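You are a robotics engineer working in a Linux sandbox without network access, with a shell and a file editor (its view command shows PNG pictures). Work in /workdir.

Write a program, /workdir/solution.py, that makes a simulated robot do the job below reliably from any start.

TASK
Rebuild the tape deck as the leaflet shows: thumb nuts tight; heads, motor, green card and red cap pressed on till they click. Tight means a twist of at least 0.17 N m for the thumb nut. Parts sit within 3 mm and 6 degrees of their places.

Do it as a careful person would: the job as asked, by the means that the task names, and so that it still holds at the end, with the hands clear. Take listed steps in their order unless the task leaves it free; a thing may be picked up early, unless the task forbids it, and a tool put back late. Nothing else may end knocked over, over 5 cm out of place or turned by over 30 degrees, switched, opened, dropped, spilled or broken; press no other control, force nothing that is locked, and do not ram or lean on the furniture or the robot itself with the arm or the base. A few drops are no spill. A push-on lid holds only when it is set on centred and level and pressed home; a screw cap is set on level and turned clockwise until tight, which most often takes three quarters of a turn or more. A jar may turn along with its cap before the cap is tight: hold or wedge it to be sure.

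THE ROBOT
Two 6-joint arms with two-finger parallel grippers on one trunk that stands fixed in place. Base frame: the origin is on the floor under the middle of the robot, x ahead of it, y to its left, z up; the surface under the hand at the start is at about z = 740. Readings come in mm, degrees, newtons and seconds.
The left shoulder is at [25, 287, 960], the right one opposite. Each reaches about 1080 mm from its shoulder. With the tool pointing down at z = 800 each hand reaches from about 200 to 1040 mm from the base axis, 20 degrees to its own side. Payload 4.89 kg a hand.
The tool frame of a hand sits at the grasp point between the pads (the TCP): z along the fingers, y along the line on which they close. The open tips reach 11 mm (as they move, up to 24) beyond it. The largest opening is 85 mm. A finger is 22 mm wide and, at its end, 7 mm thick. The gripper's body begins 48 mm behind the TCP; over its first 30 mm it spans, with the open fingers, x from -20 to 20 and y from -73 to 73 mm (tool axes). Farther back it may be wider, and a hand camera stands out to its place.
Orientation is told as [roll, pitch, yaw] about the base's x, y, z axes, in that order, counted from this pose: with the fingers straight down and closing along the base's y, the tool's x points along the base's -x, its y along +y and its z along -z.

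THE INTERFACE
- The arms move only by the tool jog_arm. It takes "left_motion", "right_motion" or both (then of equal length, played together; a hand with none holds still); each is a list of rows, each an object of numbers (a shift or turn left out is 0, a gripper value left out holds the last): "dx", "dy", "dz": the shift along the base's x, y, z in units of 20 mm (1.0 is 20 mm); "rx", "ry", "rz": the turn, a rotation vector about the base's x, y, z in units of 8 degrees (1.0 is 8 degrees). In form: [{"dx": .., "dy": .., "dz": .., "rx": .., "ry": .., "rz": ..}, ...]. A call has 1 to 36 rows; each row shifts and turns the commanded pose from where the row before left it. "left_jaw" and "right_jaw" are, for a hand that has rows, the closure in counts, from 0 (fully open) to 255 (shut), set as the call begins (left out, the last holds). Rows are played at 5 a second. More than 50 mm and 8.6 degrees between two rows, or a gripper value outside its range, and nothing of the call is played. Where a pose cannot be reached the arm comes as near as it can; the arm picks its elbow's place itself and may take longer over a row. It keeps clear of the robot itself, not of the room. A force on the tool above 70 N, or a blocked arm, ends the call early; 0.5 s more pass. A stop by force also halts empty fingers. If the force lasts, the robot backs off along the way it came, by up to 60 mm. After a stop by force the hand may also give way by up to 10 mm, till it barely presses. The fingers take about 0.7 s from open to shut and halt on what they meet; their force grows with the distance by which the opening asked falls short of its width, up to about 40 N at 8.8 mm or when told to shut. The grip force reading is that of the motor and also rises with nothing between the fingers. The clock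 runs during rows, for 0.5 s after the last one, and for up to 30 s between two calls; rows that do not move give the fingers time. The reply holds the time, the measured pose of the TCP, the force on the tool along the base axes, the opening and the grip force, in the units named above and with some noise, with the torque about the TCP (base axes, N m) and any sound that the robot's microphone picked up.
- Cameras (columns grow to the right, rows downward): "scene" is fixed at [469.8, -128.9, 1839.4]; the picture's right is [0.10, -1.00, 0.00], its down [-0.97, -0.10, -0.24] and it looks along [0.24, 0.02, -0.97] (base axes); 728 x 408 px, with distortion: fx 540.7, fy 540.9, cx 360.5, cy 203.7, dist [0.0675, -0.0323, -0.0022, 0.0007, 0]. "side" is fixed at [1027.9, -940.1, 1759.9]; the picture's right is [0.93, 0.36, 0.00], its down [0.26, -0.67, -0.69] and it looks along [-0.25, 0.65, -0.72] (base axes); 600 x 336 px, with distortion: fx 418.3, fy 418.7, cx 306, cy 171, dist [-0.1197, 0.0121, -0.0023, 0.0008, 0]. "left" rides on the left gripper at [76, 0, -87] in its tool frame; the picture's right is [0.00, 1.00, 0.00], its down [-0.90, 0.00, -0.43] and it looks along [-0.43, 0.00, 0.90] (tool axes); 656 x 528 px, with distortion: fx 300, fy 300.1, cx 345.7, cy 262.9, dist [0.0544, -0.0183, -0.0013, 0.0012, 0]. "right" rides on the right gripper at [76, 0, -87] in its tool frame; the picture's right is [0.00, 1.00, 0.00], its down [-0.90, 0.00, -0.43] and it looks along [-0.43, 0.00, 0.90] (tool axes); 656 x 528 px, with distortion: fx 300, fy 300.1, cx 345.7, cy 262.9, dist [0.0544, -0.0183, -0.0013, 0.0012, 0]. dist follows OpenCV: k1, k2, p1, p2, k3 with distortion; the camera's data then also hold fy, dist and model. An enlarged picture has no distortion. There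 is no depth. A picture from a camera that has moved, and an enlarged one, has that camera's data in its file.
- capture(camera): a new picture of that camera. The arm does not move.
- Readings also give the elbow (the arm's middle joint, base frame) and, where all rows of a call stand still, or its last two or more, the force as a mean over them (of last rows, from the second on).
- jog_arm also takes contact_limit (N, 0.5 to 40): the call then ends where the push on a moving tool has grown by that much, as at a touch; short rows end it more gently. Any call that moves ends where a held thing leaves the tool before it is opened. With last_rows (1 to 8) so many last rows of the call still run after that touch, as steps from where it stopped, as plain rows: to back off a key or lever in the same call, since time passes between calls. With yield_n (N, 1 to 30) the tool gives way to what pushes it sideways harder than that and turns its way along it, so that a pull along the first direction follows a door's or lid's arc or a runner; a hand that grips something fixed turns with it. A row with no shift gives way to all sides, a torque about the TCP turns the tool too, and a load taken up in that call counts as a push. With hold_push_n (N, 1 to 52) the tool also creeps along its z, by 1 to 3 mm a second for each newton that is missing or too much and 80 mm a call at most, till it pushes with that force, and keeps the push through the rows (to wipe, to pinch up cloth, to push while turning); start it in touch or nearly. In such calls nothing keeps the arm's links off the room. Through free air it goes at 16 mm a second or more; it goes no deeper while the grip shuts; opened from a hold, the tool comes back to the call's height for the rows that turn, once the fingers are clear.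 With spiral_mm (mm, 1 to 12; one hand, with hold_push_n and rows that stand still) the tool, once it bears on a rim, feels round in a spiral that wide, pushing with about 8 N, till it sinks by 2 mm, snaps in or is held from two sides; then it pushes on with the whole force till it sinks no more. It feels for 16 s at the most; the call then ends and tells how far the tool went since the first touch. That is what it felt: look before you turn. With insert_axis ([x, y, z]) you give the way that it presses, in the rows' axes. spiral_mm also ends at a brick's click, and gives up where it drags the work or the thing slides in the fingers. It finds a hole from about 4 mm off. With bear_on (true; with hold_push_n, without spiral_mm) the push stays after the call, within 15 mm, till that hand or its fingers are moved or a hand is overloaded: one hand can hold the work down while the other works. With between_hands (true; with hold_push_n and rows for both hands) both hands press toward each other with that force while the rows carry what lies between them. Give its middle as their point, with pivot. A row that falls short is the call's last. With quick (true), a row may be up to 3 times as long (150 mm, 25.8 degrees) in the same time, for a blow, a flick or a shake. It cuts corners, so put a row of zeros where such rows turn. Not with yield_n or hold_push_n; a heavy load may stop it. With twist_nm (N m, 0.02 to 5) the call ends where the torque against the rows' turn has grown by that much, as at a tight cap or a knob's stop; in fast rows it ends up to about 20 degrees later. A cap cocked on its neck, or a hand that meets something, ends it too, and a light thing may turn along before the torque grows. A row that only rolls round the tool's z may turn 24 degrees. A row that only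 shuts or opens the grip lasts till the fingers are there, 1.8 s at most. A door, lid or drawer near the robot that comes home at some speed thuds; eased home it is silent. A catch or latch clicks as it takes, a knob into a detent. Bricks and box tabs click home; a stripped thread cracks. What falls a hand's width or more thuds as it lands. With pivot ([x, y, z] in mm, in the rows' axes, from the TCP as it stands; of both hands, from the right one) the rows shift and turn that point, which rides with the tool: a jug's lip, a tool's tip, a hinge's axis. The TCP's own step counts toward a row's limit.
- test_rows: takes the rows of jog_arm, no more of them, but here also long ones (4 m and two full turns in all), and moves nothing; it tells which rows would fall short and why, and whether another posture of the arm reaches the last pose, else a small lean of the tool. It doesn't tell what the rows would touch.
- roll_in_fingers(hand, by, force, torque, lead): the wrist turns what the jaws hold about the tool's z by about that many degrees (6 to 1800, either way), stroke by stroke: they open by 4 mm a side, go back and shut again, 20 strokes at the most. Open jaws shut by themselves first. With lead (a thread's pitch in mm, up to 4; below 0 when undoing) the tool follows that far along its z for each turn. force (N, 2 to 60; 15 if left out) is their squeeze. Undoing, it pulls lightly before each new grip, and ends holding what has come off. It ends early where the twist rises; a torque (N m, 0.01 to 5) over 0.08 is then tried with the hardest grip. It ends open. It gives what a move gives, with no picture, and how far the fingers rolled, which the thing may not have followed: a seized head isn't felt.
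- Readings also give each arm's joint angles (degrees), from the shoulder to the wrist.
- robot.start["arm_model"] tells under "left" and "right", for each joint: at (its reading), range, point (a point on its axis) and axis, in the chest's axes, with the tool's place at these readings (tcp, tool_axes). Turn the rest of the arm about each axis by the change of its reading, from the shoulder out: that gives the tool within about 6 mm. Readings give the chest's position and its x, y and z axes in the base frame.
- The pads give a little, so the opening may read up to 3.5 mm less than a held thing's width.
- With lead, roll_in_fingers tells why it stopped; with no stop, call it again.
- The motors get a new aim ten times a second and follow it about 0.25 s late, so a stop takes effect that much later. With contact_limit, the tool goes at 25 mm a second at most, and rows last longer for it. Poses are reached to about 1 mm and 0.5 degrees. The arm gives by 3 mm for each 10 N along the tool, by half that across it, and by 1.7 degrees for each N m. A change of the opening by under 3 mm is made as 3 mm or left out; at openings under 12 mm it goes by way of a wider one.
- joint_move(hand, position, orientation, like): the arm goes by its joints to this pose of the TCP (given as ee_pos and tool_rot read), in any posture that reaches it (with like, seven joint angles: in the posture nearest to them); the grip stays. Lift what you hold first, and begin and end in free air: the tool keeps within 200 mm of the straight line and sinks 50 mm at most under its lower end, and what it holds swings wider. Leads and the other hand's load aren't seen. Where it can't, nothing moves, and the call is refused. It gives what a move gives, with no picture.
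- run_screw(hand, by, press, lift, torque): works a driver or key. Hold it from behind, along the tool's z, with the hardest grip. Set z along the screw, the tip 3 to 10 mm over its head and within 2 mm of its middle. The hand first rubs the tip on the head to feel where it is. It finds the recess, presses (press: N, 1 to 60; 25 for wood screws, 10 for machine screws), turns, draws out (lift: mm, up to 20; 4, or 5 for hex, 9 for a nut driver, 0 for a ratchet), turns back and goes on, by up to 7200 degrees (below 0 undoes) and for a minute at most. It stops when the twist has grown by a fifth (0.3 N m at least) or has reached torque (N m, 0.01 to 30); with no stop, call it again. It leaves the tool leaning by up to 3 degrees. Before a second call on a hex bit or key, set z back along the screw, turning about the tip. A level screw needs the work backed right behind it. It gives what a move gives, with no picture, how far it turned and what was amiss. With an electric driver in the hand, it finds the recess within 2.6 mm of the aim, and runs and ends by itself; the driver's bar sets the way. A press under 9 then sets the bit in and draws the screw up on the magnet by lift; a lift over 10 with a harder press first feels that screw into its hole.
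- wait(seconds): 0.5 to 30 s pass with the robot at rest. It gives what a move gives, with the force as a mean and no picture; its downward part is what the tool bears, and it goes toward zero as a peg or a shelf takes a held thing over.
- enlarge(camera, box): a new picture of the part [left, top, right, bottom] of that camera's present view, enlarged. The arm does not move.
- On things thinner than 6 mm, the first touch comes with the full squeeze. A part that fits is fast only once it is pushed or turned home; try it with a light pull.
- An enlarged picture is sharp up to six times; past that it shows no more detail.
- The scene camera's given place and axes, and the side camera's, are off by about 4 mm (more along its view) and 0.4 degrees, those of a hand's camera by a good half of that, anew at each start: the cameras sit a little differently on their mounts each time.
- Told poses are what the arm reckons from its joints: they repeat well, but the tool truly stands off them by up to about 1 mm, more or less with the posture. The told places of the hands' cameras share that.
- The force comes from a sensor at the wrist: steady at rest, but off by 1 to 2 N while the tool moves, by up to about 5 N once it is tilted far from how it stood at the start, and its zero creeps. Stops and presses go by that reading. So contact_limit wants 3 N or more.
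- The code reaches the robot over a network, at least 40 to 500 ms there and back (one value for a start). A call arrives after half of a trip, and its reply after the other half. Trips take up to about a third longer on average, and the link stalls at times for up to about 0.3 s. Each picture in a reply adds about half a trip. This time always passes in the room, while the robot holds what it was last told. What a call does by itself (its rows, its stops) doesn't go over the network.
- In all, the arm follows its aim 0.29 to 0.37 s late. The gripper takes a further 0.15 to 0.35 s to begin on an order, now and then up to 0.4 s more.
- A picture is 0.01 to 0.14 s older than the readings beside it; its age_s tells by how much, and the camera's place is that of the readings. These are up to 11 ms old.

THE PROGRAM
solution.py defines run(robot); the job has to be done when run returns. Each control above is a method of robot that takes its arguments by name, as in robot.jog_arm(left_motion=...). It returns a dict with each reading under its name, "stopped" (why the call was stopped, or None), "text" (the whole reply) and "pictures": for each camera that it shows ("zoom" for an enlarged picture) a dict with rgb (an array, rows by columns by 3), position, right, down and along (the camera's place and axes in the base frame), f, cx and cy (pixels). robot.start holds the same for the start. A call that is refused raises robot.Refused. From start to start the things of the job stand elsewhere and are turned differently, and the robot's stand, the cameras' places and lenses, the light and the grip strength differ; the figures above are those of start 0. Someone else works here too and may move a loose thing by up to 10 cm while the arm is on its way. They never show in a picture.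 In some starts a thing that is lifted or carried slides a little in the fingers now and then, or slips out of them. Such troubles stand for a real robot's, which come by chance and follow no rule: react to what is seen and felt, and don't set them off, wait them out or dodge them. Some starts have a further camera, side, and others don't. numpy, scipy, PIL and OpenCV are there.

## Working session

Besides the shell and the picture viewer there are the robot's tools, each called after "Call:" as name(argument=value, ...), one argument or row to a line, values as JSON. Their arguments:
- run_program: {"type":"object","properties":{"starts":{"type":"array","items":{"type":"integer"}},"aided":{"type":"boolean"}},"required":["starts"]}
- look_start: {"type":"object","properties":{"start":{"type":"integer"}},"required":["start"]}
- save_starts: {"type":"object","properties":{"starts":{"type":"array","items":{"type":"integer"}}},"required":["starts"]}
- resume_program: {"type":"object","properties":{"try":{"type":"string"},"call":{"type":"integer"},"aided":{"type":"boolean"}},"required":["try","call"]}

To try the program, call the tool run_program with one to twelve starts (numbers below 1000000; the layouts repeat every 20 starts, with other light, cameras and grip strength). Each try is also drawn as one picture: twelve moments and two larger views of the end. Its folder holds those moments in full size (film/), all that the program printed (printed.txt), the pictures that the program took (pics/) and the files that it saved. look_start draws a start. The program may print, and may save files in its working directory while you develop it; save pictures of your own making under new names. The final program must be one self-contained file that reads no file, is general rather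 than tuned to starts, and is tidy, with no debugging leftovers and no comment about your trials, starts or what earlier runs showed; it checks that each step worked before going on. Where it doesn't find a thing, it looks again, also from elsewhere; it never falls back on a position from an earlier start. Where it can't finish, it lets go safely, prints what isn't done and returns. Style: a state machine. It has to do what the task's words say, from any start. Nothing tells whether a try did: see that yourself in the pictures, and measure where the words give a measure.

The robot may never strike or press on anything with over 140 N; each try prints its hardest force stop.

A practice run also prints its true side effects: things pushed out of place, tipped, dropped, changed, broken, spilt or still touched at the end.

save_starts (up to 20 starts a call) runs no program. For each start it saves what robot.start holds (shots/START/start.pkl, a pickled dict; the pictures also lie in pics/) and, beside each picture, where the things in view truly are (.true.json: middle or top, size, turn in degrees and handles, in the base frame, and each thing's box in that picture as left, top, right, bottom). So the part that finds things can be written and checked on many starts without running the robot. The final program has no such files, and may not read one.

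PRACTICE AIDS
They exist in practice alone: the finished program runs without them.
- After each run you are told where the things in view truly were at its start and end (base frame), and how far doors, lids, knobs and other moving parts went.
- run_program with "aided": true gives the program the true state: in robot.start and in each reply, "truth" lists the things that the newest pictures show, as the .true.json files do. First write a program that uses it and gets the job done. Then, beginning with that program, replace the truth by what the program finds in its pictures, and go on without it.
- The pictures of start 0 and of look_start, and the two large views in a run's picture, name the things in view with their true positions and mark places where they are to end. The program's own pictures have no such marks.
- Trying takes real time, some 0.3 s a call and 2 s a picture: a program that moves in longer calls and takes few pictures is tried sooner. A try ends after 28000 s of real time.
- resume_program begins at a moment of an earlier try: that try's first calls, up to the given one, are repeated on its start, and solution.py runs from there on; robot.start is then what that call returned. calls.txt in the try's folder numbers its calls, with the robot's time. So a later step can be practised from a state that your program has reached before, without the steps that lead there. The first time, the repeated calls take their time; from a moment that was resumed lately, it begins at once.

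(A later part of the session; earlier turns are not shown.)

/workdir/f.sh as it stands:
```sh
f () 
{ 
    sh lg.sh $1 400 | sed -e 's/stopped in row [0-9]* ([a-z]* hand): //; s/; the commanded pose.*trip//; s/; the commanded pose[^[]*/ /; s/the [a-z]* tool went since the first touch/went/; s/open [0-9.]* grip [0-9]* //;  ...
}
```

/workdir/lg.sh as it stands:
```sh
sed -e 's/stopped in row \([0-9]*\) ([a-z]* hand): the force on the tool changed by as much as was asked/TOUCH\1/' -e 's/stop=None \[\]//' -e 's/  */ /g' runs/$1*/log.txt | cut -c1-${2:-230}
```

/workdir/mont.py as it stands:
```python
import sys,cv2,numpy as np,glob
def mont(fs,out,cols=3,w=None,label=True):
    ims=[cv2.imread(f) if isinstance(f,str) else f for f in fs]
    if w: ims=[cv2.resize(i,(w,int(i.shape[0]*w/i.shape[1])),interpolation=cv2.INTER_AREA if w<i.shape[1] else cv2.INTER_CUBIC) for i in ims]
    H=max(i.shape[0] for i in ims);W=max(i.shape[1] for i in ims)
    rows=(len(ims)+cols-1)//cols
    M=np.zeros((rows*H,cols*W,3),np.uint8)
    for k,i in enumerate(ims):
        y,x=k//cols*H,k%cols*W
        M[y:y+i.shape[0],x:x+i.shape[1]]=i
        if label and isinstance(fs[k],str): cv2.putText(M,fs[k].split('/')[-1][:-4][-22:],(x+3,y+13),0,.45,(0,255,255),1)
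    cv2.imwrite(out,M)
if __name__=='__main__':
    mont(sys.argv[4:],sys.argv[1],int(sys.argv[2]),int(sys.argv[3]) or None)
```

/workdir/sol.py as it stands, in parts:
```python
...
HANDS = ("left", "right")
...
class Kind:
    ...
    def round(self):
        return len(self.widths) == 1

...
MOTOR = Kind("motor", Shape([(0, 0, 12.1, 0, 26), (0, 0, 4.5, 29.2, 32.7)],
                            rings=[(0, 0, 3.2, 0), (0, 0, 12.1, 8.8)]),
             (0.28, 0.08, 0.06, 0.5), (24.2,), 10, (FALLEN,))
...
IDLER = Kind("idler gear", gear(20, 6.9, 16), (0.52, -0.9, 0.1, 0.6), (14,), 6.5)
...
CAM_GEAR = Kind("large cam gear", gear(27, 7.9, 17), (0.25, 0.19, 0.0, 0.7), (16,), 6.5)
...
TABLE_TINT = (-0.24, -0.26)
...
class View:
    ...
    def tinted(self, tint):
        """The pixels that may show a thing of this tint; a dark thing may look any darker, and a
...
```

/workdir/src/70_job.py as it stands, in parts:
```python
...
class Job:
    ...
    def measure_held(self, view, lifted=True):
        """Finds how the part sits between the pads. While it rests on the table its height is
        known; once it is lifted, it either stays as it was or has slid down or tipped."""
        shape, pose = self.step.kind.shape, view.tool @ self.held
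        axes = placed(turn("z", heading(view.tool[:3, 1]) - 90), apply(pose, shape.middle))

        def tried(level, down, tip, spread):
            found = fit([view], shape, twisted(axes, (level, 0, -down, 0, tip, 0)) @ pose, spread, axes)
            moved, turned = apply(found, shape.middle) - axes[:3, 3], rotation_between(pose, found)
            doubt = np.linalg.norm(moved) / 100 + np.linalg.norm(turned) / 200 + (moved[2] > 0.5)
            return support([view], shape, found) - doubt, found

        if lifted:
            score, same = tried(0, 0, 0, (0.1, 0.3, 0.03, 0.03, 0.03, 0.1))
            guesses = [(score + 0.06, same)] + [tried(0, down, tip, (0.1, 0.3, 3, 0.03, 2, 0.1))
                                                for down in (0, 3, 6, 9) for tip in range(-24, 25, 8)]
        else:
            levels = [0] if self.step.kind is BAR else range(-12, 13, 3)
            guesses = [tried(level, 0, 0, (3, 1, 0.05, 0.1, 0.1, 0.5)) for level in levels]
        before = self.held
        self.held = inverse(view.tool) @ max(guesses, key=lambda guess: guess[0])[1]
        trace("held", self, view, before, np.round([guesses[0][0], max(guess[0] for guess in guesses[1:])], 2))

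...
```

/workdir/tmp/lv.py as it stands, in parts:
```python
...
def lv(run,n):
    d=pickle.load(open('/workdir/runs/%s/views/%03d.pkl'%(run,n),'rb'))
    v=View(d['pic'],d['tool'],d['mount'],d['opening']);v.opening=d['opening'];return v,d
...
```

```bash
cd /workdir && sed -i 's/, np.round(\[guesses\[0\]\[0\], max(guess\[0\] for guess in guesses\[1:\])\], 2))/)/' src/70_job.py && for s in 62 63 64 65 66 67; do echo "--- $s"; grep -E 'TROUBLE|DOUBT|hunt|GAVE|== (survey|retake|push|find_deck)' runs/028_start$s/log.txt | sed -e 's/ open [0-9.]* grip.*//; s/stopped in row [0-9]* ([a-z]* hand): //; s/; the commanded pose.*//; s/ real=.*//; s/ | \[[^|]*$//; s/  */ /g' | cut -c1-130; done
```

```text
--- 62
== survey [dull drum half] call 0 t=0
 TROUBLE the left arm was the held thing left the tool
 #14 hunt [888. 205. 752.] [ 0. -0. 1.] 0.88 | [888. 205. 741.] [ 0.01 0. -1. ] 0.64
 TROUBLE DROP at deck [-68. 59. 111.]
 #19 hunt [867. 98. 756.] [ 0.46 0.02 -0.89] 0.68 | [894. -26. 806.] [ 1. -0.02 -0.03] 0.45
 #22 hunt [867. 98. 756.] [ 0.44 0.03 -0.9 ] 0.62 | [866. 98. 761.] [ 0.59 0.31 -0.75] 0.29
 TROUBLE no hand can take the dull drum half where it lies
 #26 hunt [867. 98. 756.] [ 0.44 0.03 -0.9 ] 0.62 | [867. 98. 760.] [ 0.57 0.32 -0.76] 0.30
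 TROUBLE no hand can take the dull drum half where it lies
 #30 hunt [867. 98. 756.] [ 0.47 0.03 -0.88] 0.63 | [885. 102. 805.] [-0.81 -0.03 -0.59] 0.30
 TROUBLE no hand can take the dull drum half where it lies
GAVE UP dull drum half
 TROUBLE the shiny drum half has missed its pin
 TROUBLE DROP at deck [ 78. -13. 105.]
 #79 hunt [ 550. -156. 747.] [-0.58 0.82 -0. ] 0.79 | [ 550. -156. 747.] [ 0.58 -0.82 0.01] 0.62
 #82 hunt [ 550. -156. 748.] [-0.57 0.82 -0. ] 0.85 | [ 551. -156. 748.] [ 0.57 -0.8 -0.17] 0.47
 TROUBLE the right arm was the held thing left the tool
 #87 hunt [ 550. -169. 748.] [-0.97 0.25 0.02] 0.71 | [ 550. -170. 748.] [ 0.97 -0.25 0.01] 0.48
 #92 hunt [ 525. -199. 752.] [0. 0. 1.] 0.95 | [ 525. -199. 752.] [ 0.02 -0. -1. ] 0.63
 TROUBLE DROP at deck [-125. 3. 97.]
 #121 hunt 
 #125 hunt 
 #129 hunt 
 TROUBLE there is no red cap that a hand can take
== survey [red cap] call 383 t=788
 #132 hunt [728. 274. 746.] [-0.24 -0.97 -0.05] 0.76 | [728. 274. 746.] [0.24 0.97 0.05] 0.75
 #137 hunt [724. 150. 747.] [0.87 0.5 0.03] 0.99 | [724. 150. 747.] [-0.86 -0.5 -0.03] 0.98
 #142 hunt [750. 150. 745.] [-0. -0. 1.] 1.10 | [750. 150. 745.] [ 0.01 -0. -1. ] 1.00
 TROUBLE DROP at deck [-110. 40. 113.]
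 #159 hunt [745. 6. 808.] [-0.78 -0.54 0.3 ] 0.25 | [748. 6. 809.] [-0.62 -0.74 0.27] 0.23
 #163 hunt 
 #167 hunt 
 #171 hunt 
 #175 hunt [732. -30. 803.] [-0.11 -0.08 0.99] 0.23 | [741. -32. 804.] [0.84 0.17 0.51] 0.21
 #179 hunt [750. 6. 806.] [-0.15 -0.09 0.98] 0.18 | [752. 7. 807.] [-0.58 -0.55 0.6 ] 0.18
 #183 hunt 
 TROUBLE there is no green card that a hand can take
== survey [green card] call 564 t=1253
 #186 hunt [759. 251. 745.] [ 0.71 -0.7 -0.06] 0.60 | [760. 248. 748.] [ 0.7 -0.71 0.1 ] 0.44
 TROUBLE the left arm was the held thing left the tool
 #191 hunt [765. 170. 745.] [ 0.19 0.98 -0.08] 0.72
 TROUBLE the left arm was the held thing left the tool
 #196 hunt [699. 124. 746.] [-0.42 0.9 -0.08] 0.68 | [698. 125. 749.] [-0.35 0.76 -0.56] 0.38
 #201 hunt [776. 174. 755.] [-0. 0. 1.] 0.72 | [777. 177. 757.] [-0.13 -0.21 0.97] 0.34
 TROUBLE the right arm was the held thing left the tool
 #216 hunt [ 746. -470. 752.] [-0.84 0.54 0.01] 0.64 | [ 751. -474. 752.] [ 0.85 -0.53 -0.02] 0.45
 #221 hunt [ 750. -424. 756.] [ 0. -0. 1.] 0.59 | [ 750. -424. 749.] [-0.01 0.01 -1. ] 0.30
 TROUBLE DROP at deck [-130. -42. 103.]
 #235 hunt [685. 189. 751.] [ 0. -0. 1.] 0.59 | [686. 188. 739.] [ 0.23 -0.15 -0.96] 0.30
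 TROUBLE DROP at deck [104. -18. 102.]
 #267 hunt [585. -9. 747.] [0.02 0.03 1. ] 0.76 | [584. -9. 736.] [-0.14 -0. -0.99] 0.54
 #270 hunt [585. -10. 748.] [ 0. -0. 1.] 0.71 | [584. -11. 746.] [-0.42 -0.32 0.85] 0.36
 TROUBLE DROP at deck [-96. -11. 102.]
 #284 hunt [738. 187. 749.] [-0. 0. 1.] 0.78 | [738. 187. 736.] [-0.02 -0.02 -1. ] 0.59
 #287 hunt [738. 187. 749.] [ 0. -0. 1.] 0.67 | [737. 187. 739.] [-0.1 -0.02 -0.99] 0.39
--- 63
== survey [dull drum half] call 0 t=0
 TROUBLE the fingers missed the shiny drum half
 TROUBLE DROP at deck [-97. 16. 101.]
 #58 hunt [821. 275. 747.] [-0.26 -0.97 0.01] 0.94 | [821. 275. 747.] [ 0.26 0.97 -0.01] 0.94
 #63 hunt [897. 326. 747.] [ 0.5 0.87 -0.05] 0.94 | [897. 326. 747.] [-0.5 -0.87 0.05] 0.94
 #68 hunt [901. 325. 750.] [ 0. -0. 1.] 1.02 | [902. 328. 751.] [-0.14 -0.3 0.94] 0.49
 TROUBLE DROP at deck [194. -44. 104.]
 #85 hunt 
 #89 hunt 
 #93 hunt 
 #97 hunt [ 801. -260. 750.] [-0.76 0.65 -0.01] 0.63 | [ 801. -260. 750.] [ 0.76 -0.65 0.02] 0.51
 #100 hunt [ 801. -260. 750.] [-0.75 0.66 -0.01] 0.61 | [ 802. -260. 750.] [ 0.75 -0.66 0.02] 0.44
 #105 hunt [ 775. -125. 752.] [-0. 0. 1.] 0.83 | [ 775. -126. 752.] [ 0.01 -0.01 -1. ] 0.58
 TROUBLE the motor is not where it was seen
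 TROUBLE the motor is not where it was seen
 #153 hunt 
 TROUBLE the motor is not where it seemed to be
 #157 hunt 
 #161 hunt [971. 171. 800.] [-0.74 0.17 -0.65] 0.46 | [976. 168. 793.] [-0.8 0.23 -0.55] 0.44
 #164 hunt [998. 171. 805.] [-0.59 -0.62 0.52] 0.60 | [995. 170. 807.] [-0.24 0.76 0.6 ] 0.58
 TROUBLE the fingers missed the motor
 #168 hunt [1009. 273. 806.] [ 0.25 -0.2 -0.95] 0.52 | [1009. 268. 810.] [ 0.9 -0.25 0.36] 0.50
 #171 hunt [1011. 293. 806.] [ 0.57 0.35 -0.74] 0.59 | [1008. 284. 806.] [ 0.35 -0.5 -0.8 ] 0.58
 TROUBLE no hand can take the motor where it lies
GAVE UP motor
 TROUBLE DROP at deck [-241. -85. 102.]
 #177 hunt [705. 439. 751.] [-0. -0. 1.] 0.61 | [706. 439. 739.] [ 0.26 0.11 -0.96] 0.30
 TROUBLE the idler gear is not where it was seen
 TROUBLE the idler gear is not where it was seen
 #192 hunt [ 856. -247. 748.] [-0. 0. 1.] 0.66 | [ 856. -246. 740.] [-0.05 0.17 -0.98] 0.37
 TROUBLE the white reel table is not where it was seen
 TROUBLE the white reel table is not where it was seen
 #207 hunt [ 806. -346. 750.] [-0. 0. 1.] 0.73 | [ 807. -339. 766.] [-0.31 -0.9 -0.3 ] 0.19
 #210 hunt 
 TROUBLE the white reel table is not where it seemed to be
 #214 hunt [992. 216. 788.] [ 0.83 -0.05 0.55] 0.58 | [982. 203. 802.] [-0.76 0.23 -0.6 ] 0.49
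 #217 hunt [990. 190. 793.] [-0.75 0.31 -0.59] 0.43 | [988. 190. 795.] [-0.75 0.31 -0.59] 0.42
 TROUBLE the fingers missed the white reel table
 #221 hunt [1000. 276. 791.] [ 0.94 -0.03 0.33] 0.56 | [997. 185. 787.] [0.94 0.01 0.34] 0.50
 #224 hunt [999. 277. 801.] [-1. 0.02 -0. ] 0.46 | [1000. 292. 801.] [-0.3 -0.1 -0.95] 0.45
 TROUBLE the fingers missed the white reel table
GAVE UP white reel table
 TROUBLE DROP at deck [ 66. -10. 102.]
 #230 hunt [791. 125. 771.] [0.02 0.01 1. ] 0.61 | [792. 126. 760.] [ 0.17 0.04 -0.98] 0.47
 #233 hunt [791. 125. 772.] [-0.01 -0.01 1. ] 0.64 | [791. 126. 770.] [0.22 0.25 0.94] 0.41
 #238 hunt [ 776. -125. 748.] [-0. 0. 1.] 0.48 | [ 775. -125. 746.] [-0.3 -0.13 0.95] 0.28
 TROUBLE the large cam gear is not where it was seen
 TROUBLE the large cam gear is not where it was seen
 #253 hunt 
 TROUBLE the large cam gear is not where it seemed to be
 #257 hunt 
 TROUBLE the large cam gear is not where it seemed to be
 #261 hunt [978. 119. 803.] [-0.89 0.3 -0.34] 0.47 | [983. 127. 790.] [ 0.83 -0.02 0.56] 0.46
 #264 hunt [1010. 152. 803.] [ 0.81 -0.59 -0.02] 0.42 | [1019. 151. 795.] [ 0.87 -0.01 -0.5 ] 0.42
 TROUBLE no hand can take the large cam gear where it lies
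GAVE UP large cam gear
--- 64
== survey [dull drum half] call 0 t=0
 TROUBLE the left arm was the held thing left the tool
 #15 hunt [848. 177. 752.] [-0. -0. 1.] 0.80 | [848. 177. 742.] [ 0. 0.01 -1. ] 0.59
 TROUBLE the fingers missed the dull drum half
 #19 hunt [775. 162. 752.] [-0. -0. 1.] 0.82 | [775. 162. 742.] [ 0.01 0.01 -1. ] 0.58
 TROUBLE DROP at deck [-158. 58. 111.]
 #24 hunt [806. 219. 752.] [-0. -0. 1.] 0.78 | [806. 219. 742.] [ 0. 0.01 -1. ] 0.54
 TROUBLE DROP at deck [103. 46. 106.]
 #77 hunt [ 750. -251. 748.] [-0.86 -0.51 -0.01] 0.81 | [ 750. -251. 747.] [0.86 0.51 0. ] 0.55
 #82 hunt [ 776. -250. 752.] [-0. 0. 1.] 0.89 | [ 776. -250. 752.] [ 0. -0. -1.] 0.60
 TROUBLE DROP at deck [-144. 8. 105.]
 #99 hunt [722. 132. 747.] [-0.87 0.49 0.01] 0.88 | [722. 132. 747.] [ 0.87 -0.49 -0.01] 0.70
 #104 hunt [750. 176. 752.] [0. 0. 1.] 0.87 | [750. 176. 753.] [ 0. -0. -1.] 0.64
 TROUBLE DROP at deck [30. 16. 97.]
 #118 hunt [719. 24. 768.] [ 0.14 0.13 -0.98] 0.73 | [719. 24. 768.] [-0.12 -0.11 0.99] 0.72
 #121 hunt [719. 24. 770.] [-0.01 -0.01 -1. ] 0.95 | [719. 24. 770.] [0.01 0.01 1. ] 0.94
 #126 hunt [723. 153. 747.] [ 0.86 -0.51 0.03] 0.94 | [723. 153. 747.] [-0.86 0.51 -0.03] 0.94
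 #131 hunt [722. 151. 745.] [0. 0. 1.] 0.99 | [722. 151. 745.] [ 0.01 0.01 -1. ] 0.90
 TROUBLE the red cap does not go on
 TROUBLE the red cap does not go on
 #144 hunt [723. 151. 745.] [-0. -0. 1.] 1.09 | [723. 151. 745.] [ 0.01 0.01 -1. ] 1.00
 TROUBLE the red cap does not go on
 TROUBLE the red cap does not go on
GAVE UP red cap
 TROUBLE DROP at deck [214. -10. 105.]
 #175 hunt [ 705. -383. 756.] [-0. 0. 1.] 0.59 | [ 705. -383. 756.] [ 0.04 0.02 -1. ] 0.35
 #178 hunt [ 704. -383. 756.] [0. 0. 1.] 0.63 | [ 704. -383. 758.] [-0.02 0.01 -1. ] 0.37
 TROUBLE DROP at deck [121. 55. 102.]
 #213 hunt [ 851. -250. 751.] [-0. -0. 1.] 0.62 | [ 851. -248. 738.] [-0.03 0.18 -0.98] 0.30
 TROUBLE DROP at deck [-168. -25. 102.]
 #227 hunt 
 #231 hunt 
 #235 hunt 
 #239 hunt 
 #243 hunt 
 TROUBLE there is no small gear that a hand can take
== survey [small gear] call 744 t=1763
 #246 hunt [665. 287. 748.] [-0. 0. 1.] 0.71 | [664. 286. 747.] [-0.2 -0.25 0.95] 0.42
 TROUBLE the left arm was the held thing left the tool
 #260 hunt [821. 436. 749.] [-0. -0. 1.] 0.59 | [821. 436. 738.] [ 0.02 -0.01 -1. ] 0.45
--- 65
== survey [dull drum half] call 0 t=0
 TROUBLE DROP at deck [-130. 57. 101.]
 #41 hunt [ 653. -327. 746.] [0.97 0.25 0. ] 0.89 | [ 653. -327. 746.] [-0.97 -0.25 -0. ] 0.89
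 TROUBLE the fingers missed the guide roller
 #45 hunt [ 654. -325. 747.] [-0.97 -0.25 0.05] 0.87 | [ 654. -325. 747.] [0.97 0.25 0.02] 0.84
 #50 hunt [ 725. -325. 750.] [-0. -0. 1.] 1.00 | [ 724. -330. 752.] [0.07 0.55 0.83] 0.41
 #61 hunt [821. 98. 750.] [-0. 0. 1.] 1.05 | [820. 102. 753.] [ 0.16 -0.51 0.85] 0.41
 #73 hunt 
 #77 hunt 
 #81 hunt 
 #85 hunt 
 #89 hunt 
 TROUBLE there is no audio head that a hand can take
== survey [audio head] call 252 t=514
 TROUBLE DROP at deck [-133. 30. 105.]
 #98 hunt [ 694. -386. 748.] [ 0.58 0.81 -0. ] 0.73 | [ 694. -387. 748.] [-0.57 -0.81 -0.16] 0.43
 #103 hunt [ 725. -350. 752.] [-0. -0. 1.] 0.83 | [ 725. -350. 752.] [ 0. -0.01 -1. ] 0.54
 TROUBLE DROP at deck [-116. -3. 105.]
 #120 hunt [ 726. -102. 776.] [-0.02 0.01 1. ] 0.73 | [ 726. -102. 776.] [ 0.02 -0.01 -1. ] 0.60
 #123 hunt [ 726. -101. 776.] [0.01 0. 1. ] 0.84 | [ 726. -101. 776.] [ 0. 0. -1.] 0.65
 #128 hunt [ 750. -325. 752.] [-0. -0. 1.] 0.90 | [ 751. -325. 752.] [ 0.01 0. -1. ] 0.64
 TROUBLE DROP at deck [ 273. -177. 103.]
 #175 hunt [818. 319. 750.] [ 0. -0. 1.] 0.64 | [818. 319. 734.] [ 0.05 -0.03 -1. ] 0.50
 #178 hunt [818. 319. 750.] [ 0. -0. 1.] 0.55 | [818. 319. 747.] [-0.15 0.05 0.99] 0.30
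 TROUBLE DROP at deck [-179. -59. 102.]
 #201 hunt [ 863. -415. 750.] [-0.02 -0.01 -1. ] 0.62 | [ 864. -414. 766.] [0.03 0. 1. ] 0.46
 #204 hunt [ 863. -414. 751.] [-0. 0. -1.] 0.56
 TROUBLE no hand can take the white reel table where it lies
 #208 hunt [ 863. -414. 750.] [-0. 0. -1.] 0.56
 TROUBLE no hand can take the white reel table where it lies
 #212 hunt [ 863. -414. 751.] [ 0. -0.01 -1. ] 0.55
 TROUBLE no hand can take the white reel table where it lies
 #216 hunt [ 863. -414. 751.] [-0. -0. -1.] 0.56
 TROUBLE no hand can take the white reel table where it lies
GAVE UP white reel table
 TROUBLE DROP at deck [204. -67. 102.]
 #231 hunt [700. 199. 748.] [-0. 0. 1.] 0.63 | [700. 198. 741.] [-0.06 -0.22 -0.97] 0.32
--- 66
== survey [dull drum half] call 0 t=0
 TROUBLE DROP at deck [110. 78. 109.]
 #23 hunt [ 802. -222. 755.] [-0.06 -0.09 0.99] 0.81 | [ 802. -222. 752.] [-0. -0. 1.] 0.46
 #28 hunt [ 825. -300. 751.] [-0. 0. 1.] 0.85 | [ 825. -302. 751.] [-0.03 -0.3 -0.95] 0.39
 TROUBLE DROP at deck [-136. 39. 102.]
 #51 hunt [669. 157. 747.] [0.12 0.99 0.05] 0.87 | [669. 157. 747.] [-0.12 -0.99 -0.05] 0.87
 TROUBLE the left arm was the held thing left the tool
 #56 hunt [668. 161. 750.] [-0. -0. 1.] 1.03 | [668. 166. 753.] [-0. -0.56 0.83] 0.41
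 #61 hunt [775. 200. 750.] [-0. -0. 1.] 0.99 | [778. 203. 753.] [-0.39 -0.35 0.85] 0.46
 #72 hunt [ 673. -282. 750.] [0. 0. 1.] 0.95 | [ 671. -286. 752.] [0.25 0.51 0.82] 0.43
 TROUBLE the right arm was the held thing left the tool
 #77 hunt [ 670. -282. 750.] [ 0. -0. 1.] 0.98 | [ 670. -287. 752.] [0.02 0.57 0.82] 0.41
 TROUBLE the right arm was the held thing left the tool
 #82 hunt [ 666. -187. 747.] [ 0.6 -0.8 0.05] 0.89 | [ 666. -187. 747.] [-0.6 0.8 -0.05] 0.89
 #87 hunt [ 726. -225. 750.] [-0. -0. 1.] 0.98 | [ 723. -221. 752.] [ 0.32 -0.46 0.83] 0.46
 TROUBLE DROP at deck [131. 98. 106.]
 #107 hunt [ 823. -234. 752.] [-0. -0. 1.] 0.75 | [ 824. -234. 752.] [ 0.01 0. -1. ] 0.58
 TROUBLE DROP at deck [66. 19. 99.]
 #133 hunt [636. -13. 768.] [-0.07 0.01 1. ] 0.91 | [635. -13. 768.] [ 0.04 -0.02 -1. ] 0.91
 #136 hunt [635. -13. 769.] [-0.01 0.01 -1. ] 1.00 | [636. -13. 769.] [-0.01 0.01 1. ] 0.99
 #141 hunt [524. 28. 746.] [ 0.52 -0.86 -0.02] 0.93 | [524. 28. 747.] [-0.52 0.85 0.01] 0.93
 #146 hunt [524. 26. 745.] [ 0. -0. 1.] 1.01 | [524. 26. 745.] [-0.01 0.01 -1. ] 0.97
 TROUBLE the red cap does not go on
 TROUBLE the red cap does not go on
 #159 hunt [522. 24. 745.] [-0. -0. 1.] 1.05 | [522. 24. 745.] [ 0. 0.01 -1. ] 0.96
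 TROUBLE the red cap does not go on
 TROUBLE the red cap does not go on
GAVE UP red cap
 TROUBLE DROP at deck [-165. 34. 113.]
 #178 hunt [710. 299. 756.] [ 0.81 -0.49 -0.32] 0.33 | [703. 303. 765.] [0.5 0.82 0.29] 0.32
 #182 hunt 
 #186 hunt 
 #190 hunt [740. 26. 808.] [-0.2 -0.12 0.97] 0.23 | [735. 35. 810.] [-0.82 -0. -0.57] 0.22
 #194 hunt [726. 36. 808.] [ 0.35 0.65 -0.68] 0.19 | [727. 35. 805.] [-0.56 -0.83 0.07] 0.19
 #198 hunt 
 TROUBLE there is no green card that a hand can take
== survey [green card] call 635 t=1436
 #201 hunt [710. 315. 745.] [ 0.88 -0.46 -0.07] 0.72 | [709. 313. 751.] [ 0.89 -0.45 0.08] 0.36
 #206 hunt [725. 225. 755.] [0. 0. 1.] 0.71 | [724. 229. 757.] [0.09 0.32 0.94] 0.29
 TROUBLE the right arm was the held thing left the tool
 #241 hunt [ 632. -349. 748.] [-0. 0. 1.] 0.61 | [ 631. -348. 739.] [-0.06 0.14 -0.99] 0.37
 TROUBLE DROP at deck [ -7. -9. 104.]
 #255 hunt [743. -87. 775.] [ 0. -0.04 1. ] 0.60 | [743. -85. 761.] [-0.07 0.1 -0.99] 0.48
 #258 hunt [743. -87. 776.] [-0. -0.05 1. ] 0.55 | [743. -86. 760.] [-0. 0.04 -1. ] 0.45
 #263 hunt [ 724. -226. 750.] [ 0. -0. 1.] 0.60 | [ 725. -225. 737.] [-0.01 0.12 -0.99] 0.33
--- 67
== survey [dull drum half] call 0 t=0
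 TROUBLE DROP at deck [-50. -41. 109.]
 #23 hunt [ 629. -132. 751.] [0. 0. 1.] 0.87 | [ 629. -134. 752.] [-0.04 -0.32 -0.95] 0.40
 TROUBLE DROP at deck [-117. -4. 105.]
 #79 hunt 
 #83 hunt 
 #87 hunt 
 #91 hunt 
 #95 hunt 
 #99 hunt 
 TROUBLE there is no erase head that a hand can take
== survey [erase head] call 287 t=552
 #102 hunt [666. 218. 747.] [ 0.99 -0.1 -0. ] 0.79
 #107 hunt [624. 249. 752.] [-0. 0. 1.] 0.87 | [624. 249. 752.] [-0.01 -0.01 -1. ] 0.61
 TROUBLE DROP at deck [ 50. -163. 105.]
 #145 hunt [ 722. -253. 756.] [ 0. -0. 1.] 0.66 | [ 722. -253. 749.] [-0.02 0. -1. ] 0.35
 TROUBLE DROP at deck [ 19. -126. 102.]
 #168 hunt [ 783. -214. 748.] [-0. 0. 1.] 0.65 | [ 783. -214. 746.] [ 0.27 -0.22 0.94] 0.37
 TROUBLE DROP at deck [ 55. 83. 102.]
 #191 hunt [734. 159. 748.] [-0. -0. 1.] 0.69 | [733. 160. 747.] [-0.26 0.2 0.95] 0.40
 TROUBLE DROP at deck [140. 129. 102.]
 #205 hunt [871. 253. 749.] [-0. 0. 1.] 0.59 | [872. 253. 739.] [ 0.1 0.01 -0.99] 0.37
```

```bash
cd /workdir && . ./f.sh; grep -n -A12 "== approach \[motor" runs/028_start63/log.txt | cut -c1-170 | head -24; python3 mont.py tmp/o.png 3 520 runs/028_start63/dbg/149* runs/028_start63/dbg/15[0-3]* runs/028_start63/dbg/188*; grep -n -m1 -B8 "stops so far" runs/028_start65/log.txt | cut -c1-260; grep -n -m3 -A3 "audio head" runs/028_start65/log.txt | cut -c1-600 | tail -8
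```

```text
369:== approach [motor] call 440 t=982 real=867
370-  #149 []
371-  TROUBLE the motor is not where it was seen open 84.8 grip 0 F [-1.1, -1.1, -0.4] M [0.05, -0.03, 0.03] stop=None ['2.36 times; it has an f, cx and cy of its own']
372-== recover [motor] call 443 t=994 real=874
373-== search [motor] call 444 t=996 real=875
374-  #150 [('large cam', 0.77), ('thumb nut', 0.93), ('bridge ba', 0.82), ('thumb nut', 0.86), ('motor_', 0.76)]
375-== choose [motor] call 446 t=1000 real=878
376:== approach [motor] call 446 t=1000 real=878
377-  #151 []
378-  TROUBLE the motor is not where it was seen open 84.8 grip 0 F [-1.2, -0.8, -0.3] M [0.04, -0.06, 0.06] stop=None ['2.34 times; it has an f, cx and cy of its own']
379-== recover [motor] call 448 t=1004 real=881
380-== search [motor] call 449 t=1006 real=882
381-  #152 [('large cam', 0.77), ('thumb nut', 0.93), ('bridge ba', 0.82), ('thumb nut', 0.86), ('motor_', 0.78)]
382-== choose [motor] call 451 t=1010 real=885
383-== inspect [motor] call 451 t=1010 real=885
384-  #153 hunt 
385-  TROUBLE the motor is not where it seemed to be open 84.8 grip 0 F [0.6, 0.2, -1.1] M [-0.08, 0.05, -0.03] stop=None ['4.66 times; it has an f, cx and cy of its own'
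386-== recover [motor] call 457 t=1026 real=896
387-== search [motor] call 457 t=1026 real=896
388-  #156 [('idler gea', 0.51)]
93-== recover [guide roller] call 124 t=212 real=183
94-== search [guide roller] call 126 t=216 real=185
95-  #40 [('guide rol', 0.91), ('audio hea_', 0.94), ('thumb nut', 0.89), ('motor_', 0.81), ('bridge ba', 0.9), ('guide rol_', 0.94), ('thumb nut', 0.88)]
96-== choose [guide roller] call 128 t=219 real=188
97-== inspect [guide roller] call 128 t=219 real=188
98-  #41 hunt [ 653. -327.  746.] [0.97 0.25 0.  ] 0.89 | [ 653. -327.  746.] [-0.97 -0.25 -0.  ] 0.89 | [ 654. -328.  748.] [-0.87 -0.4   0.28] 0.58
99-== pick [guide roller] call 134 t=235 real=203
100-  plan right 15.9 w13 (668,-323,772 y14 l55) (703,-338,766 y30 l-35) aside
101:   gripped open 0.0 grip 24 F [2.7, -1.6, 4.0] M [0.18, 0.36, -0.36] stop=stopped in row 1 (right hand): the force on the tool passed its limit at 70 N (the readings are from after the stop); the commanded pose is now the measured one ['stops so far: 1, th
4-  mount right [-3.49 -2.13  4.34  0.16 -0.04 -0.03] deck [ 711.28 -124.33  764.  ] 106.55 support [0.82 0.79 0.76 0.82 0.8 ]
5-     resid [-0.11 -0.06  0.21 -0.    0.   -0.02]
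--
161:== choose [audio head] call 208 t=401 real=337
162:== search [audio head] call 208 t=401 real=337
163-  #72 [('idler gea', 0.61)]
164-  #73 hunt 
165-== choose [audio head] call 217 t=426 real=352
```

View /workdir/tmp/o.png

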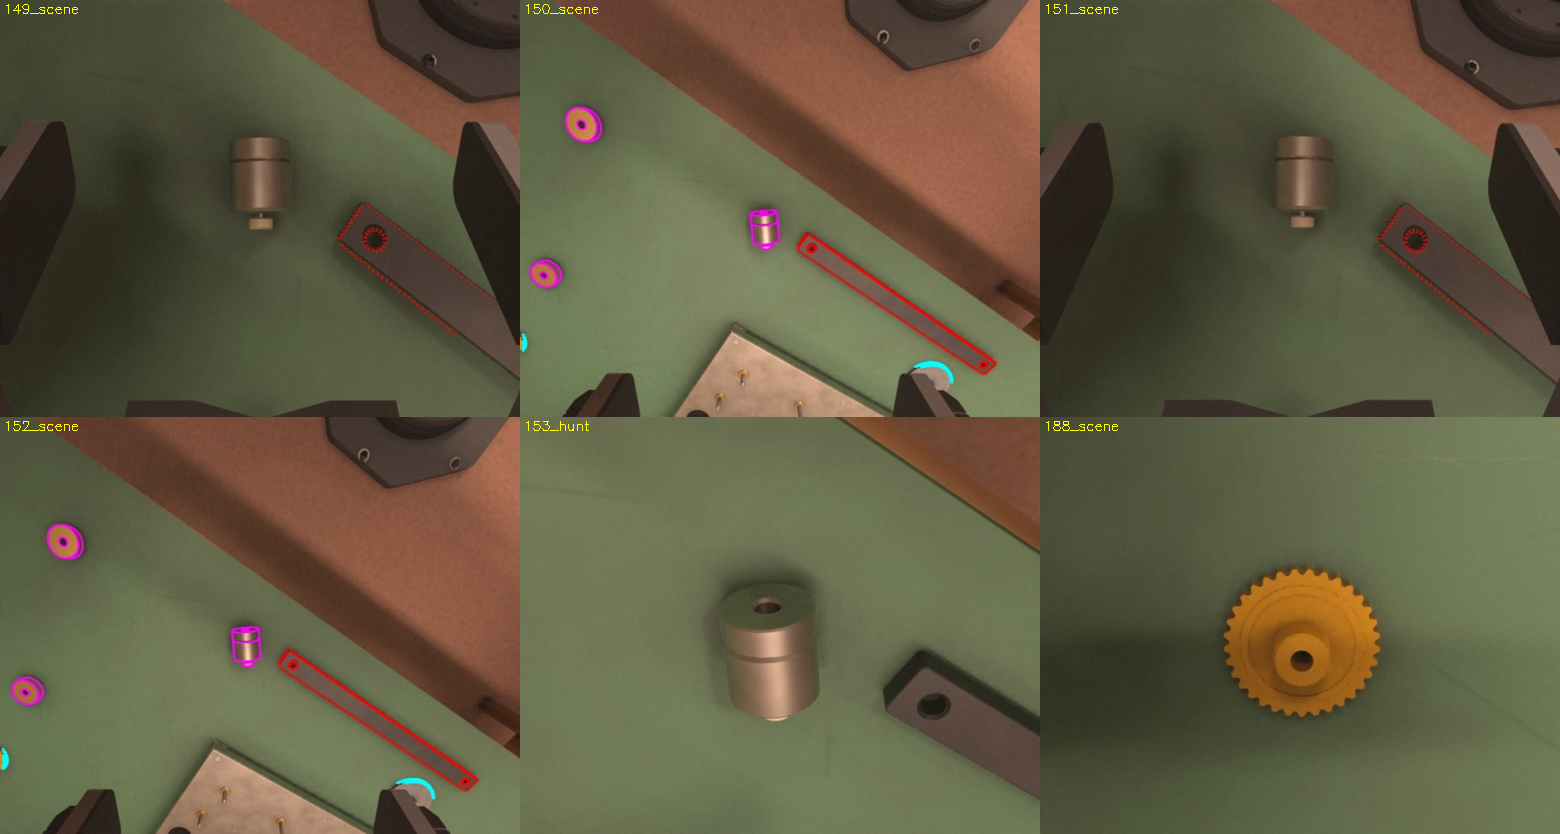

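```bash
cd /workdir && cat tmp/lv.py; cat > tmp/t_tint.py <<'E'
import sys,glob;sys.path.insert(0,'/workdir/tmp')
from lv import *
ims=[]
for n in (149,150,153,154,188,253):
    v,d=lv('028_start63',n)
    red,green,blue=cv2.split(np.log(cv2.GaussianBlur(np.float32(v.rgb),(0,0),1.2)+6));t=np.dstack([red-green,blue-green,green]);s=t[4::8,4::8]
    tab=(np.abs(s[...,:2]-TABLE_TINT)<.13).all(2);g=(s[...,0]<-.04)&(s[...,1]<-.1)
    print(n,tab.mean().round(2),np.median(s[tab],0),g.mean().round(2),np.percentile(s[g],[5,50,95],axis=0).T.round(2).tolist())
    k=MOTOR if n<160 else IDLER if n<200 else CAM_GEAR
    m=np.uint8(np.dstack([v.foreign*120,v.tinted(k.colour[:3])*255,v.foreign*120]))
    ims.append(np.vstack([cv2.resize(np.uint8(v.rgb[...,::-1]),(260,210)),cv2.resize(m,(260,210))]))
cv2.imwrite('/workdir/tmp/o.png',np.hstack(ims))
E
python3 tmp/t_tint.py
```

```text
import sys,pickle;sys.path.insert(0,'/workdir')
import numpy as np,cv2,sol,dbg
from sol import *
np.set_printoptions(precision=2,suppress=True,linewidth=200)
K={k.name:k for k in KINDS}
def lv(run,n):
    d=pickle.load(open('/workdir/runs/%s/views/%03d.pkl'%(run,n),'rb'))
    v=View(d['pic'],d['tool'],d['mount'],d['opening']);v.opening=d['opening'];return v,d
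def diff(a,b): return np.r_[b[:3,3]-a[:3,3],rotation_between(a,b)]
149 0.0 [nan nan nan] 0.39 [[-0.09, -0.06, -0.04], [-0.34, -0.32, -0.3], [4.26, 4.53, 4.73]]
150 0.04 [-0.12 -0.34  4.89] 0.46 [[-0.12, -0.07, -0.04], [-0.34, -0.32, -0.3], [4.6, 4.88, 4.98]]
153 0.0 [-0.11 -0.33  4.89] 0.75 [[-0.1, -0.07, -0.04], [-0.33, -0.32, -0.3], [4.74, 4.83, 4.87]]
154 0.0 [-0.11 -0.33  4.78] 0.45 [[-0.09, -0.07, -0.04], [-0.33, -0.32, -0.3], [4.56, 4.76, 4.82]]
188 0.0 [-0.11 -0.34  4.84] 0.85 [[-0.1, -0.07, -0.05], [-0.36, -0.33, -0.31], [4.28, 4.66, 4.9]]
253 0.0 [nan nan nan] 0.59 [[-0.1, -0.07, -0.04], [-0.34, -0.32, -0.3], [4.45, 4.78, 4.86]]
numpy/_core/fromnumeric.py:3860: RuntimeWarning: Mean of empty slice.
  return _methods._mean(a, axis=axis, dtype=dtype,
numpy/_core/_methods.py:136: RuntimeWarning: invalid value encountered in divide
  ret = um.true_divide(
```

View /workdir/tmp/o.png

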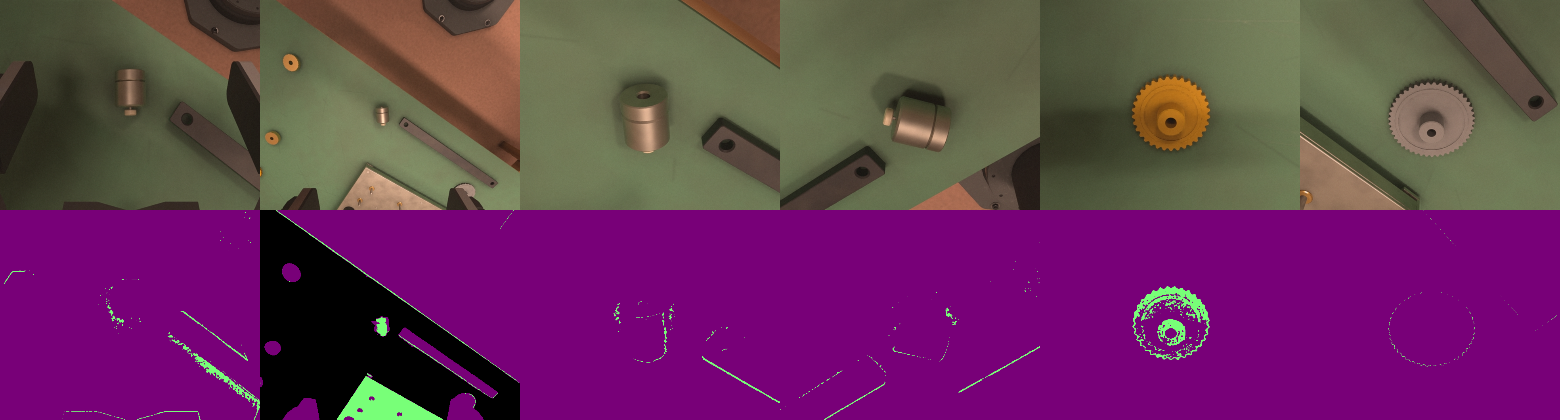

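```bash
cd /workdir && ls runs/028_start63/pics | head -8; cat > tmp/t_tint2.py <<'E'
import sys,glob;sys.path.insert(0,'/workdir/tmp')
from lv import *
from PIL import Image
def tt(rgbs):
    s=np.vstack([np.log(cv2.GaussianBlur(np.float32(r),(0,0),1.2)+6)[4::8,4::8].reshape(-1,3) for r in rgbs]);c=s[:,::2]-s[:,1:2];g=c.sum(1)
    sel=np.abs(g-np.percentile(g,10))<.08
    return np.median(c[sel],0),sel.mean()
out=[]
for R in sorted(glob.glob('/workdir/runs/019*')+glob.glob('/workdir/runs/020*')+glob.glob('/workdir/runs/02[78]*')):
    fs=sorted(glob.glob(R+'/pics/*_zoom.png'),key=lambda f:int(f.split('/')[-1].split('_')[0]))[:20];row=[]
    for i,h in enumerate(HANDS):
        a,sa=tt([np.array(Image.open(R+'/pics/000_%s.png'%h).convert('RGB'))]);b,sb=tt([np.array(Image.open(f).convert('RGB')) for f in fs[10*i:10*i+10]])
        row.append('%s %.2f %s %.2f'%(a,sa,b-a,sb))
    print(R[-2:],' | '.join(row))
E
python3 tmp/t_tint2.py
```

```text
000_left.json
000_left.png
000_right.json
000_right.png
000_scene.json
000_scene.png
000_side.json
000_side.png
40 [-0.22 -0.27] 0.35 [0.01 0.01] 0.46 | [-0.21 -0.28] 0.27 [0.01 0.01] 0.46
41 [-0.24 -0.3 ] 0.35 [0.01 0.  ] 0.44 | [-0.23 -0.28] 0.26 [0. 0.] 0.41
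42 [-0.23 -0.24] 0.36 [0.01 0.  ] 0.48 | [-0.23 -0.24] 0.42 [0.   0.01] 0.49
43 [-0.27 -0.24] 0.38 [0.01 0.  ] 0.46 | [-0.22 -0.25] 0.28 [0. 0.] 0.39
44 [-0.24 -0.26] 0.32 [0.01 0.01] 0.44 | [-0.21 -0.25] 0.36 [0.   0.01] 0.43
46 [-0.23 -0.29] 0.40 [-0. -0.] 0.44 | [-0.22 -0.31] 0.47 [-0. -0.] 0.44
45 [-0.29 -0.23] 0.38 [0.01 0.  ] 0.50 | [-0.24 -0.27] 0.32 [0.   0.01] 0.45
47 [-0.28 -0.2 ] 0.41 [0.01 0.  ] 0.44 | [-0.24 -0.23] 0.33 [-0.  0.] 0.48
48 [-0.23 -0.28] 0.39 [ 0. -0.] 0.43 | [-0.17 -0.28] 0.34 [-0. -0.] 0.45
49 [-0.18 -0.26] 0.46 [0. 0.] 0.46 | [-0.18 -0.27] 0.28 [-0.01  0.01] 0.44
50 [-0.21 -0.28] 0.41 [-0.  0.] 0.43 | [-0.18 -0.3 ] 0.39 [ 0.01 -0.  ] 0.45
51 [-0.24 -0.26] 0.35 [0.01 0.01] 0.47 | [-0.23 -0.25] 0.41 [-0.01  0.  ] 0.48
52 [-0.22 -0.27] 0.41 [ 0.   -0.01] 0.45 | [-0.21 -0.28] 0.39 [0. 0.] 0.49
53 [-0.26 -0.24] 0.36 [0.01 0.  ] 0.47 | [-0.21 -0.3 ] 0.27 [0. 0.] 0.47
54 [-0.23 -0.28] 0.29 [0.   0.01] 0.42 | [-0.19 -0.33] 0.29 [-0.01  0.  ] 0.42
55 [-0.24 -0.25] 0.43 [ 0. -0.] 0.43 | [-0.22 -0.27] 0.25 [0.01 0.  ] 0.41
56 [-0.21 -0.26] 0.38 [ 0. -0.] 0.46 | [-0.21 -0.28] 0.38 [0.   0.01] 0.47
57 [-0.18 -0.3 ] 0.33 [0.01 0.01] 0.45 | [-0.2 -0.3] 0.41 [0.   0.01] 0.45
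58 [-0.19 -0.29] 0.47 [0.01 0.  ] 0.47 | [-0.22 -0.29] 0.41 [0.   0.02] 0.47
59 [-0.24 -0.28] 0.47 [ 0. -0.] 0.48 | [-0.18 -0.29] 0.43 [0. 0.] 0.52
60 [-0.24 -0.3 ] 0.30 [0.01 0.  ] 0.46 | [-0.18 -0.31] 0.31 [0.01 0.  ] 0.46
61 [-0.23 -0.27] 0.41 [0.01 0.  ] 0.46 | [-0.23 -0.28] 0.33 [0.   0.01] 0.42
62 [-0.23 -0.25] 0.45 [-0. -0.] 0.46 | [-0.23 -0.27] 0.41 [0.01 0.01] 0.47
63 [-0.22 -0.26] 0.34 [0.01 0.01] 0.43 | [-0.08 -0.33] 0.29 [0. 0.] 0.40
64 [-0.2  -0.28] 0.29 [0.01 0.01] 0.45 | [-0.19 -0.26] 0.30 [-0.    0.01] 0.43
65 [-0.21 -0.26] 0.38 [0.01 0.01] 0.48 | [-0.15 -0.31] 0.28 [0. 0.] 0.45
66 [-0.24 -0.26] 0.40 [ 0. -0.] 0.45 | [-0.21 -0.28] 0.39 [-0.01 -0.  ] 0.45
67 [-0.24 -0.27] 0.37 [0.01 0.01] 0.44 | [-0.18 -0.29] 0.44 [-0.01  0.01] 0.49
```

```bash
cd /workdir && python3 mont.py tmp/o.png 3 520 runs/028_start65/dbg/04[0-5]*; sed -n 99,122p runs/028_start65/log.txt | cut -c1-200
```

```text
== pick [guide roller] call 134 t=235 real=203
  plan right 15.9 w13 (668,-323,772 y14 l55) (703,-338,766 y30 l-35) aside
   gripped open 0.0 grip 24 F [2.7, -1.6, 4.0] M [0.18, 0.36, -0.36] stop=stopped in row 1 (right hand): the force on the tool passed its limit at 70 N (the readings are from after the stop); the comm
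  TROUBLE the fingers missed the guide roller open 0.0 grip 24 F [2.7, -1.6, 4.0] M [0.18, 0.36, -0.36] stop=stopped in row 1 (right hand): the force on the tool passed its limit at 70 N (the readings
== recover [guide roller] call 138 t=250 real=211
== search [guide roller] call 140 t=254 real=213
  #44 [('idler gea', 0.72), ('bridge ba', 0.9), ('guide rol_', 0.88), ('thumb nut', 0.9), ('thumb nut', 0.9), ('motor_', 0.84)]
== choose [guide roller] call 142 t=258 real=217
== inspect [guide roller] call 142 t=258 real=217
  #45 hunt [ 654. -325.  747.] [-0.97 -0.25  0.05] 0.87 | [ 654. -325.  747.] [0.97 0.25 0.02] 0.84 | [ 654. -325.  745.] [-0.88 -0.21  0.44] 0.49
== pick [guide roller] call 148 t=273 real=231
  plan right 7.6 w13 (640,-329,766 y14 l-42) (741,-334,766 y-30 l45) aside
   gripped open 12.9 grip 34 F [-0.6, 0.7, 1.7] M [-0.14, 0.05, 0.0] stop=None ['stops so far: 1, the hardest at 70 N']
  #48 held [-5.47  0.07 31.48] change [ 0.32  0.51 -0.28  0.03 -0.01  0.03] support 0.98 [0.34 0.97]
   lifted open 12.9 grip 34 F [-0.9, 1.2, 0.8] M [-0.19, -0.01, -0.08] stop=None ['stops so far: 1, the hardest at 70 N']
== set_aside [guide roller] call 154 t=290 real=241
  #49 held [-5.46  0.07 31.49] change [ 0.01  0.01  0.01  0.   -0.    0.  ] support 1.00 [1.06 0.98]
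   put open 12.9 grip 34 F [1.4, -0.7, 2.4] M [0.08, 0.12, -0.04] stop=stopped in row 6 (right hand): the force on the tool changed by as much as was asked; the commanded pose now lies on the row's li
== choose [guide roller] call 160 t=302 real=252
== inspect [guide roller] call 160 t=302 real=252
  #50 hunt [ 725. -325.  750.] [-0. -0.  1.] 1.00 | [ 724. -330.  752.] [0.07 0.55 0.83] 0.41 | [ 723. -321.  753.] [ 0.23 -0.45  0.86] 0.37
== pick [guide roller] call 166 t=319 real=267
  plan right 0.7 w13 (725,-325,769 y-90 l0) (718,-210,798 y-73 l-0) mounts
   gripped open 12.9 grip 34 F [-0.1, 0.0, 0.7] M [-0.01, -0.02, 0.01] stop=None ['stops so far: 1, the hardest at 70 N']
```

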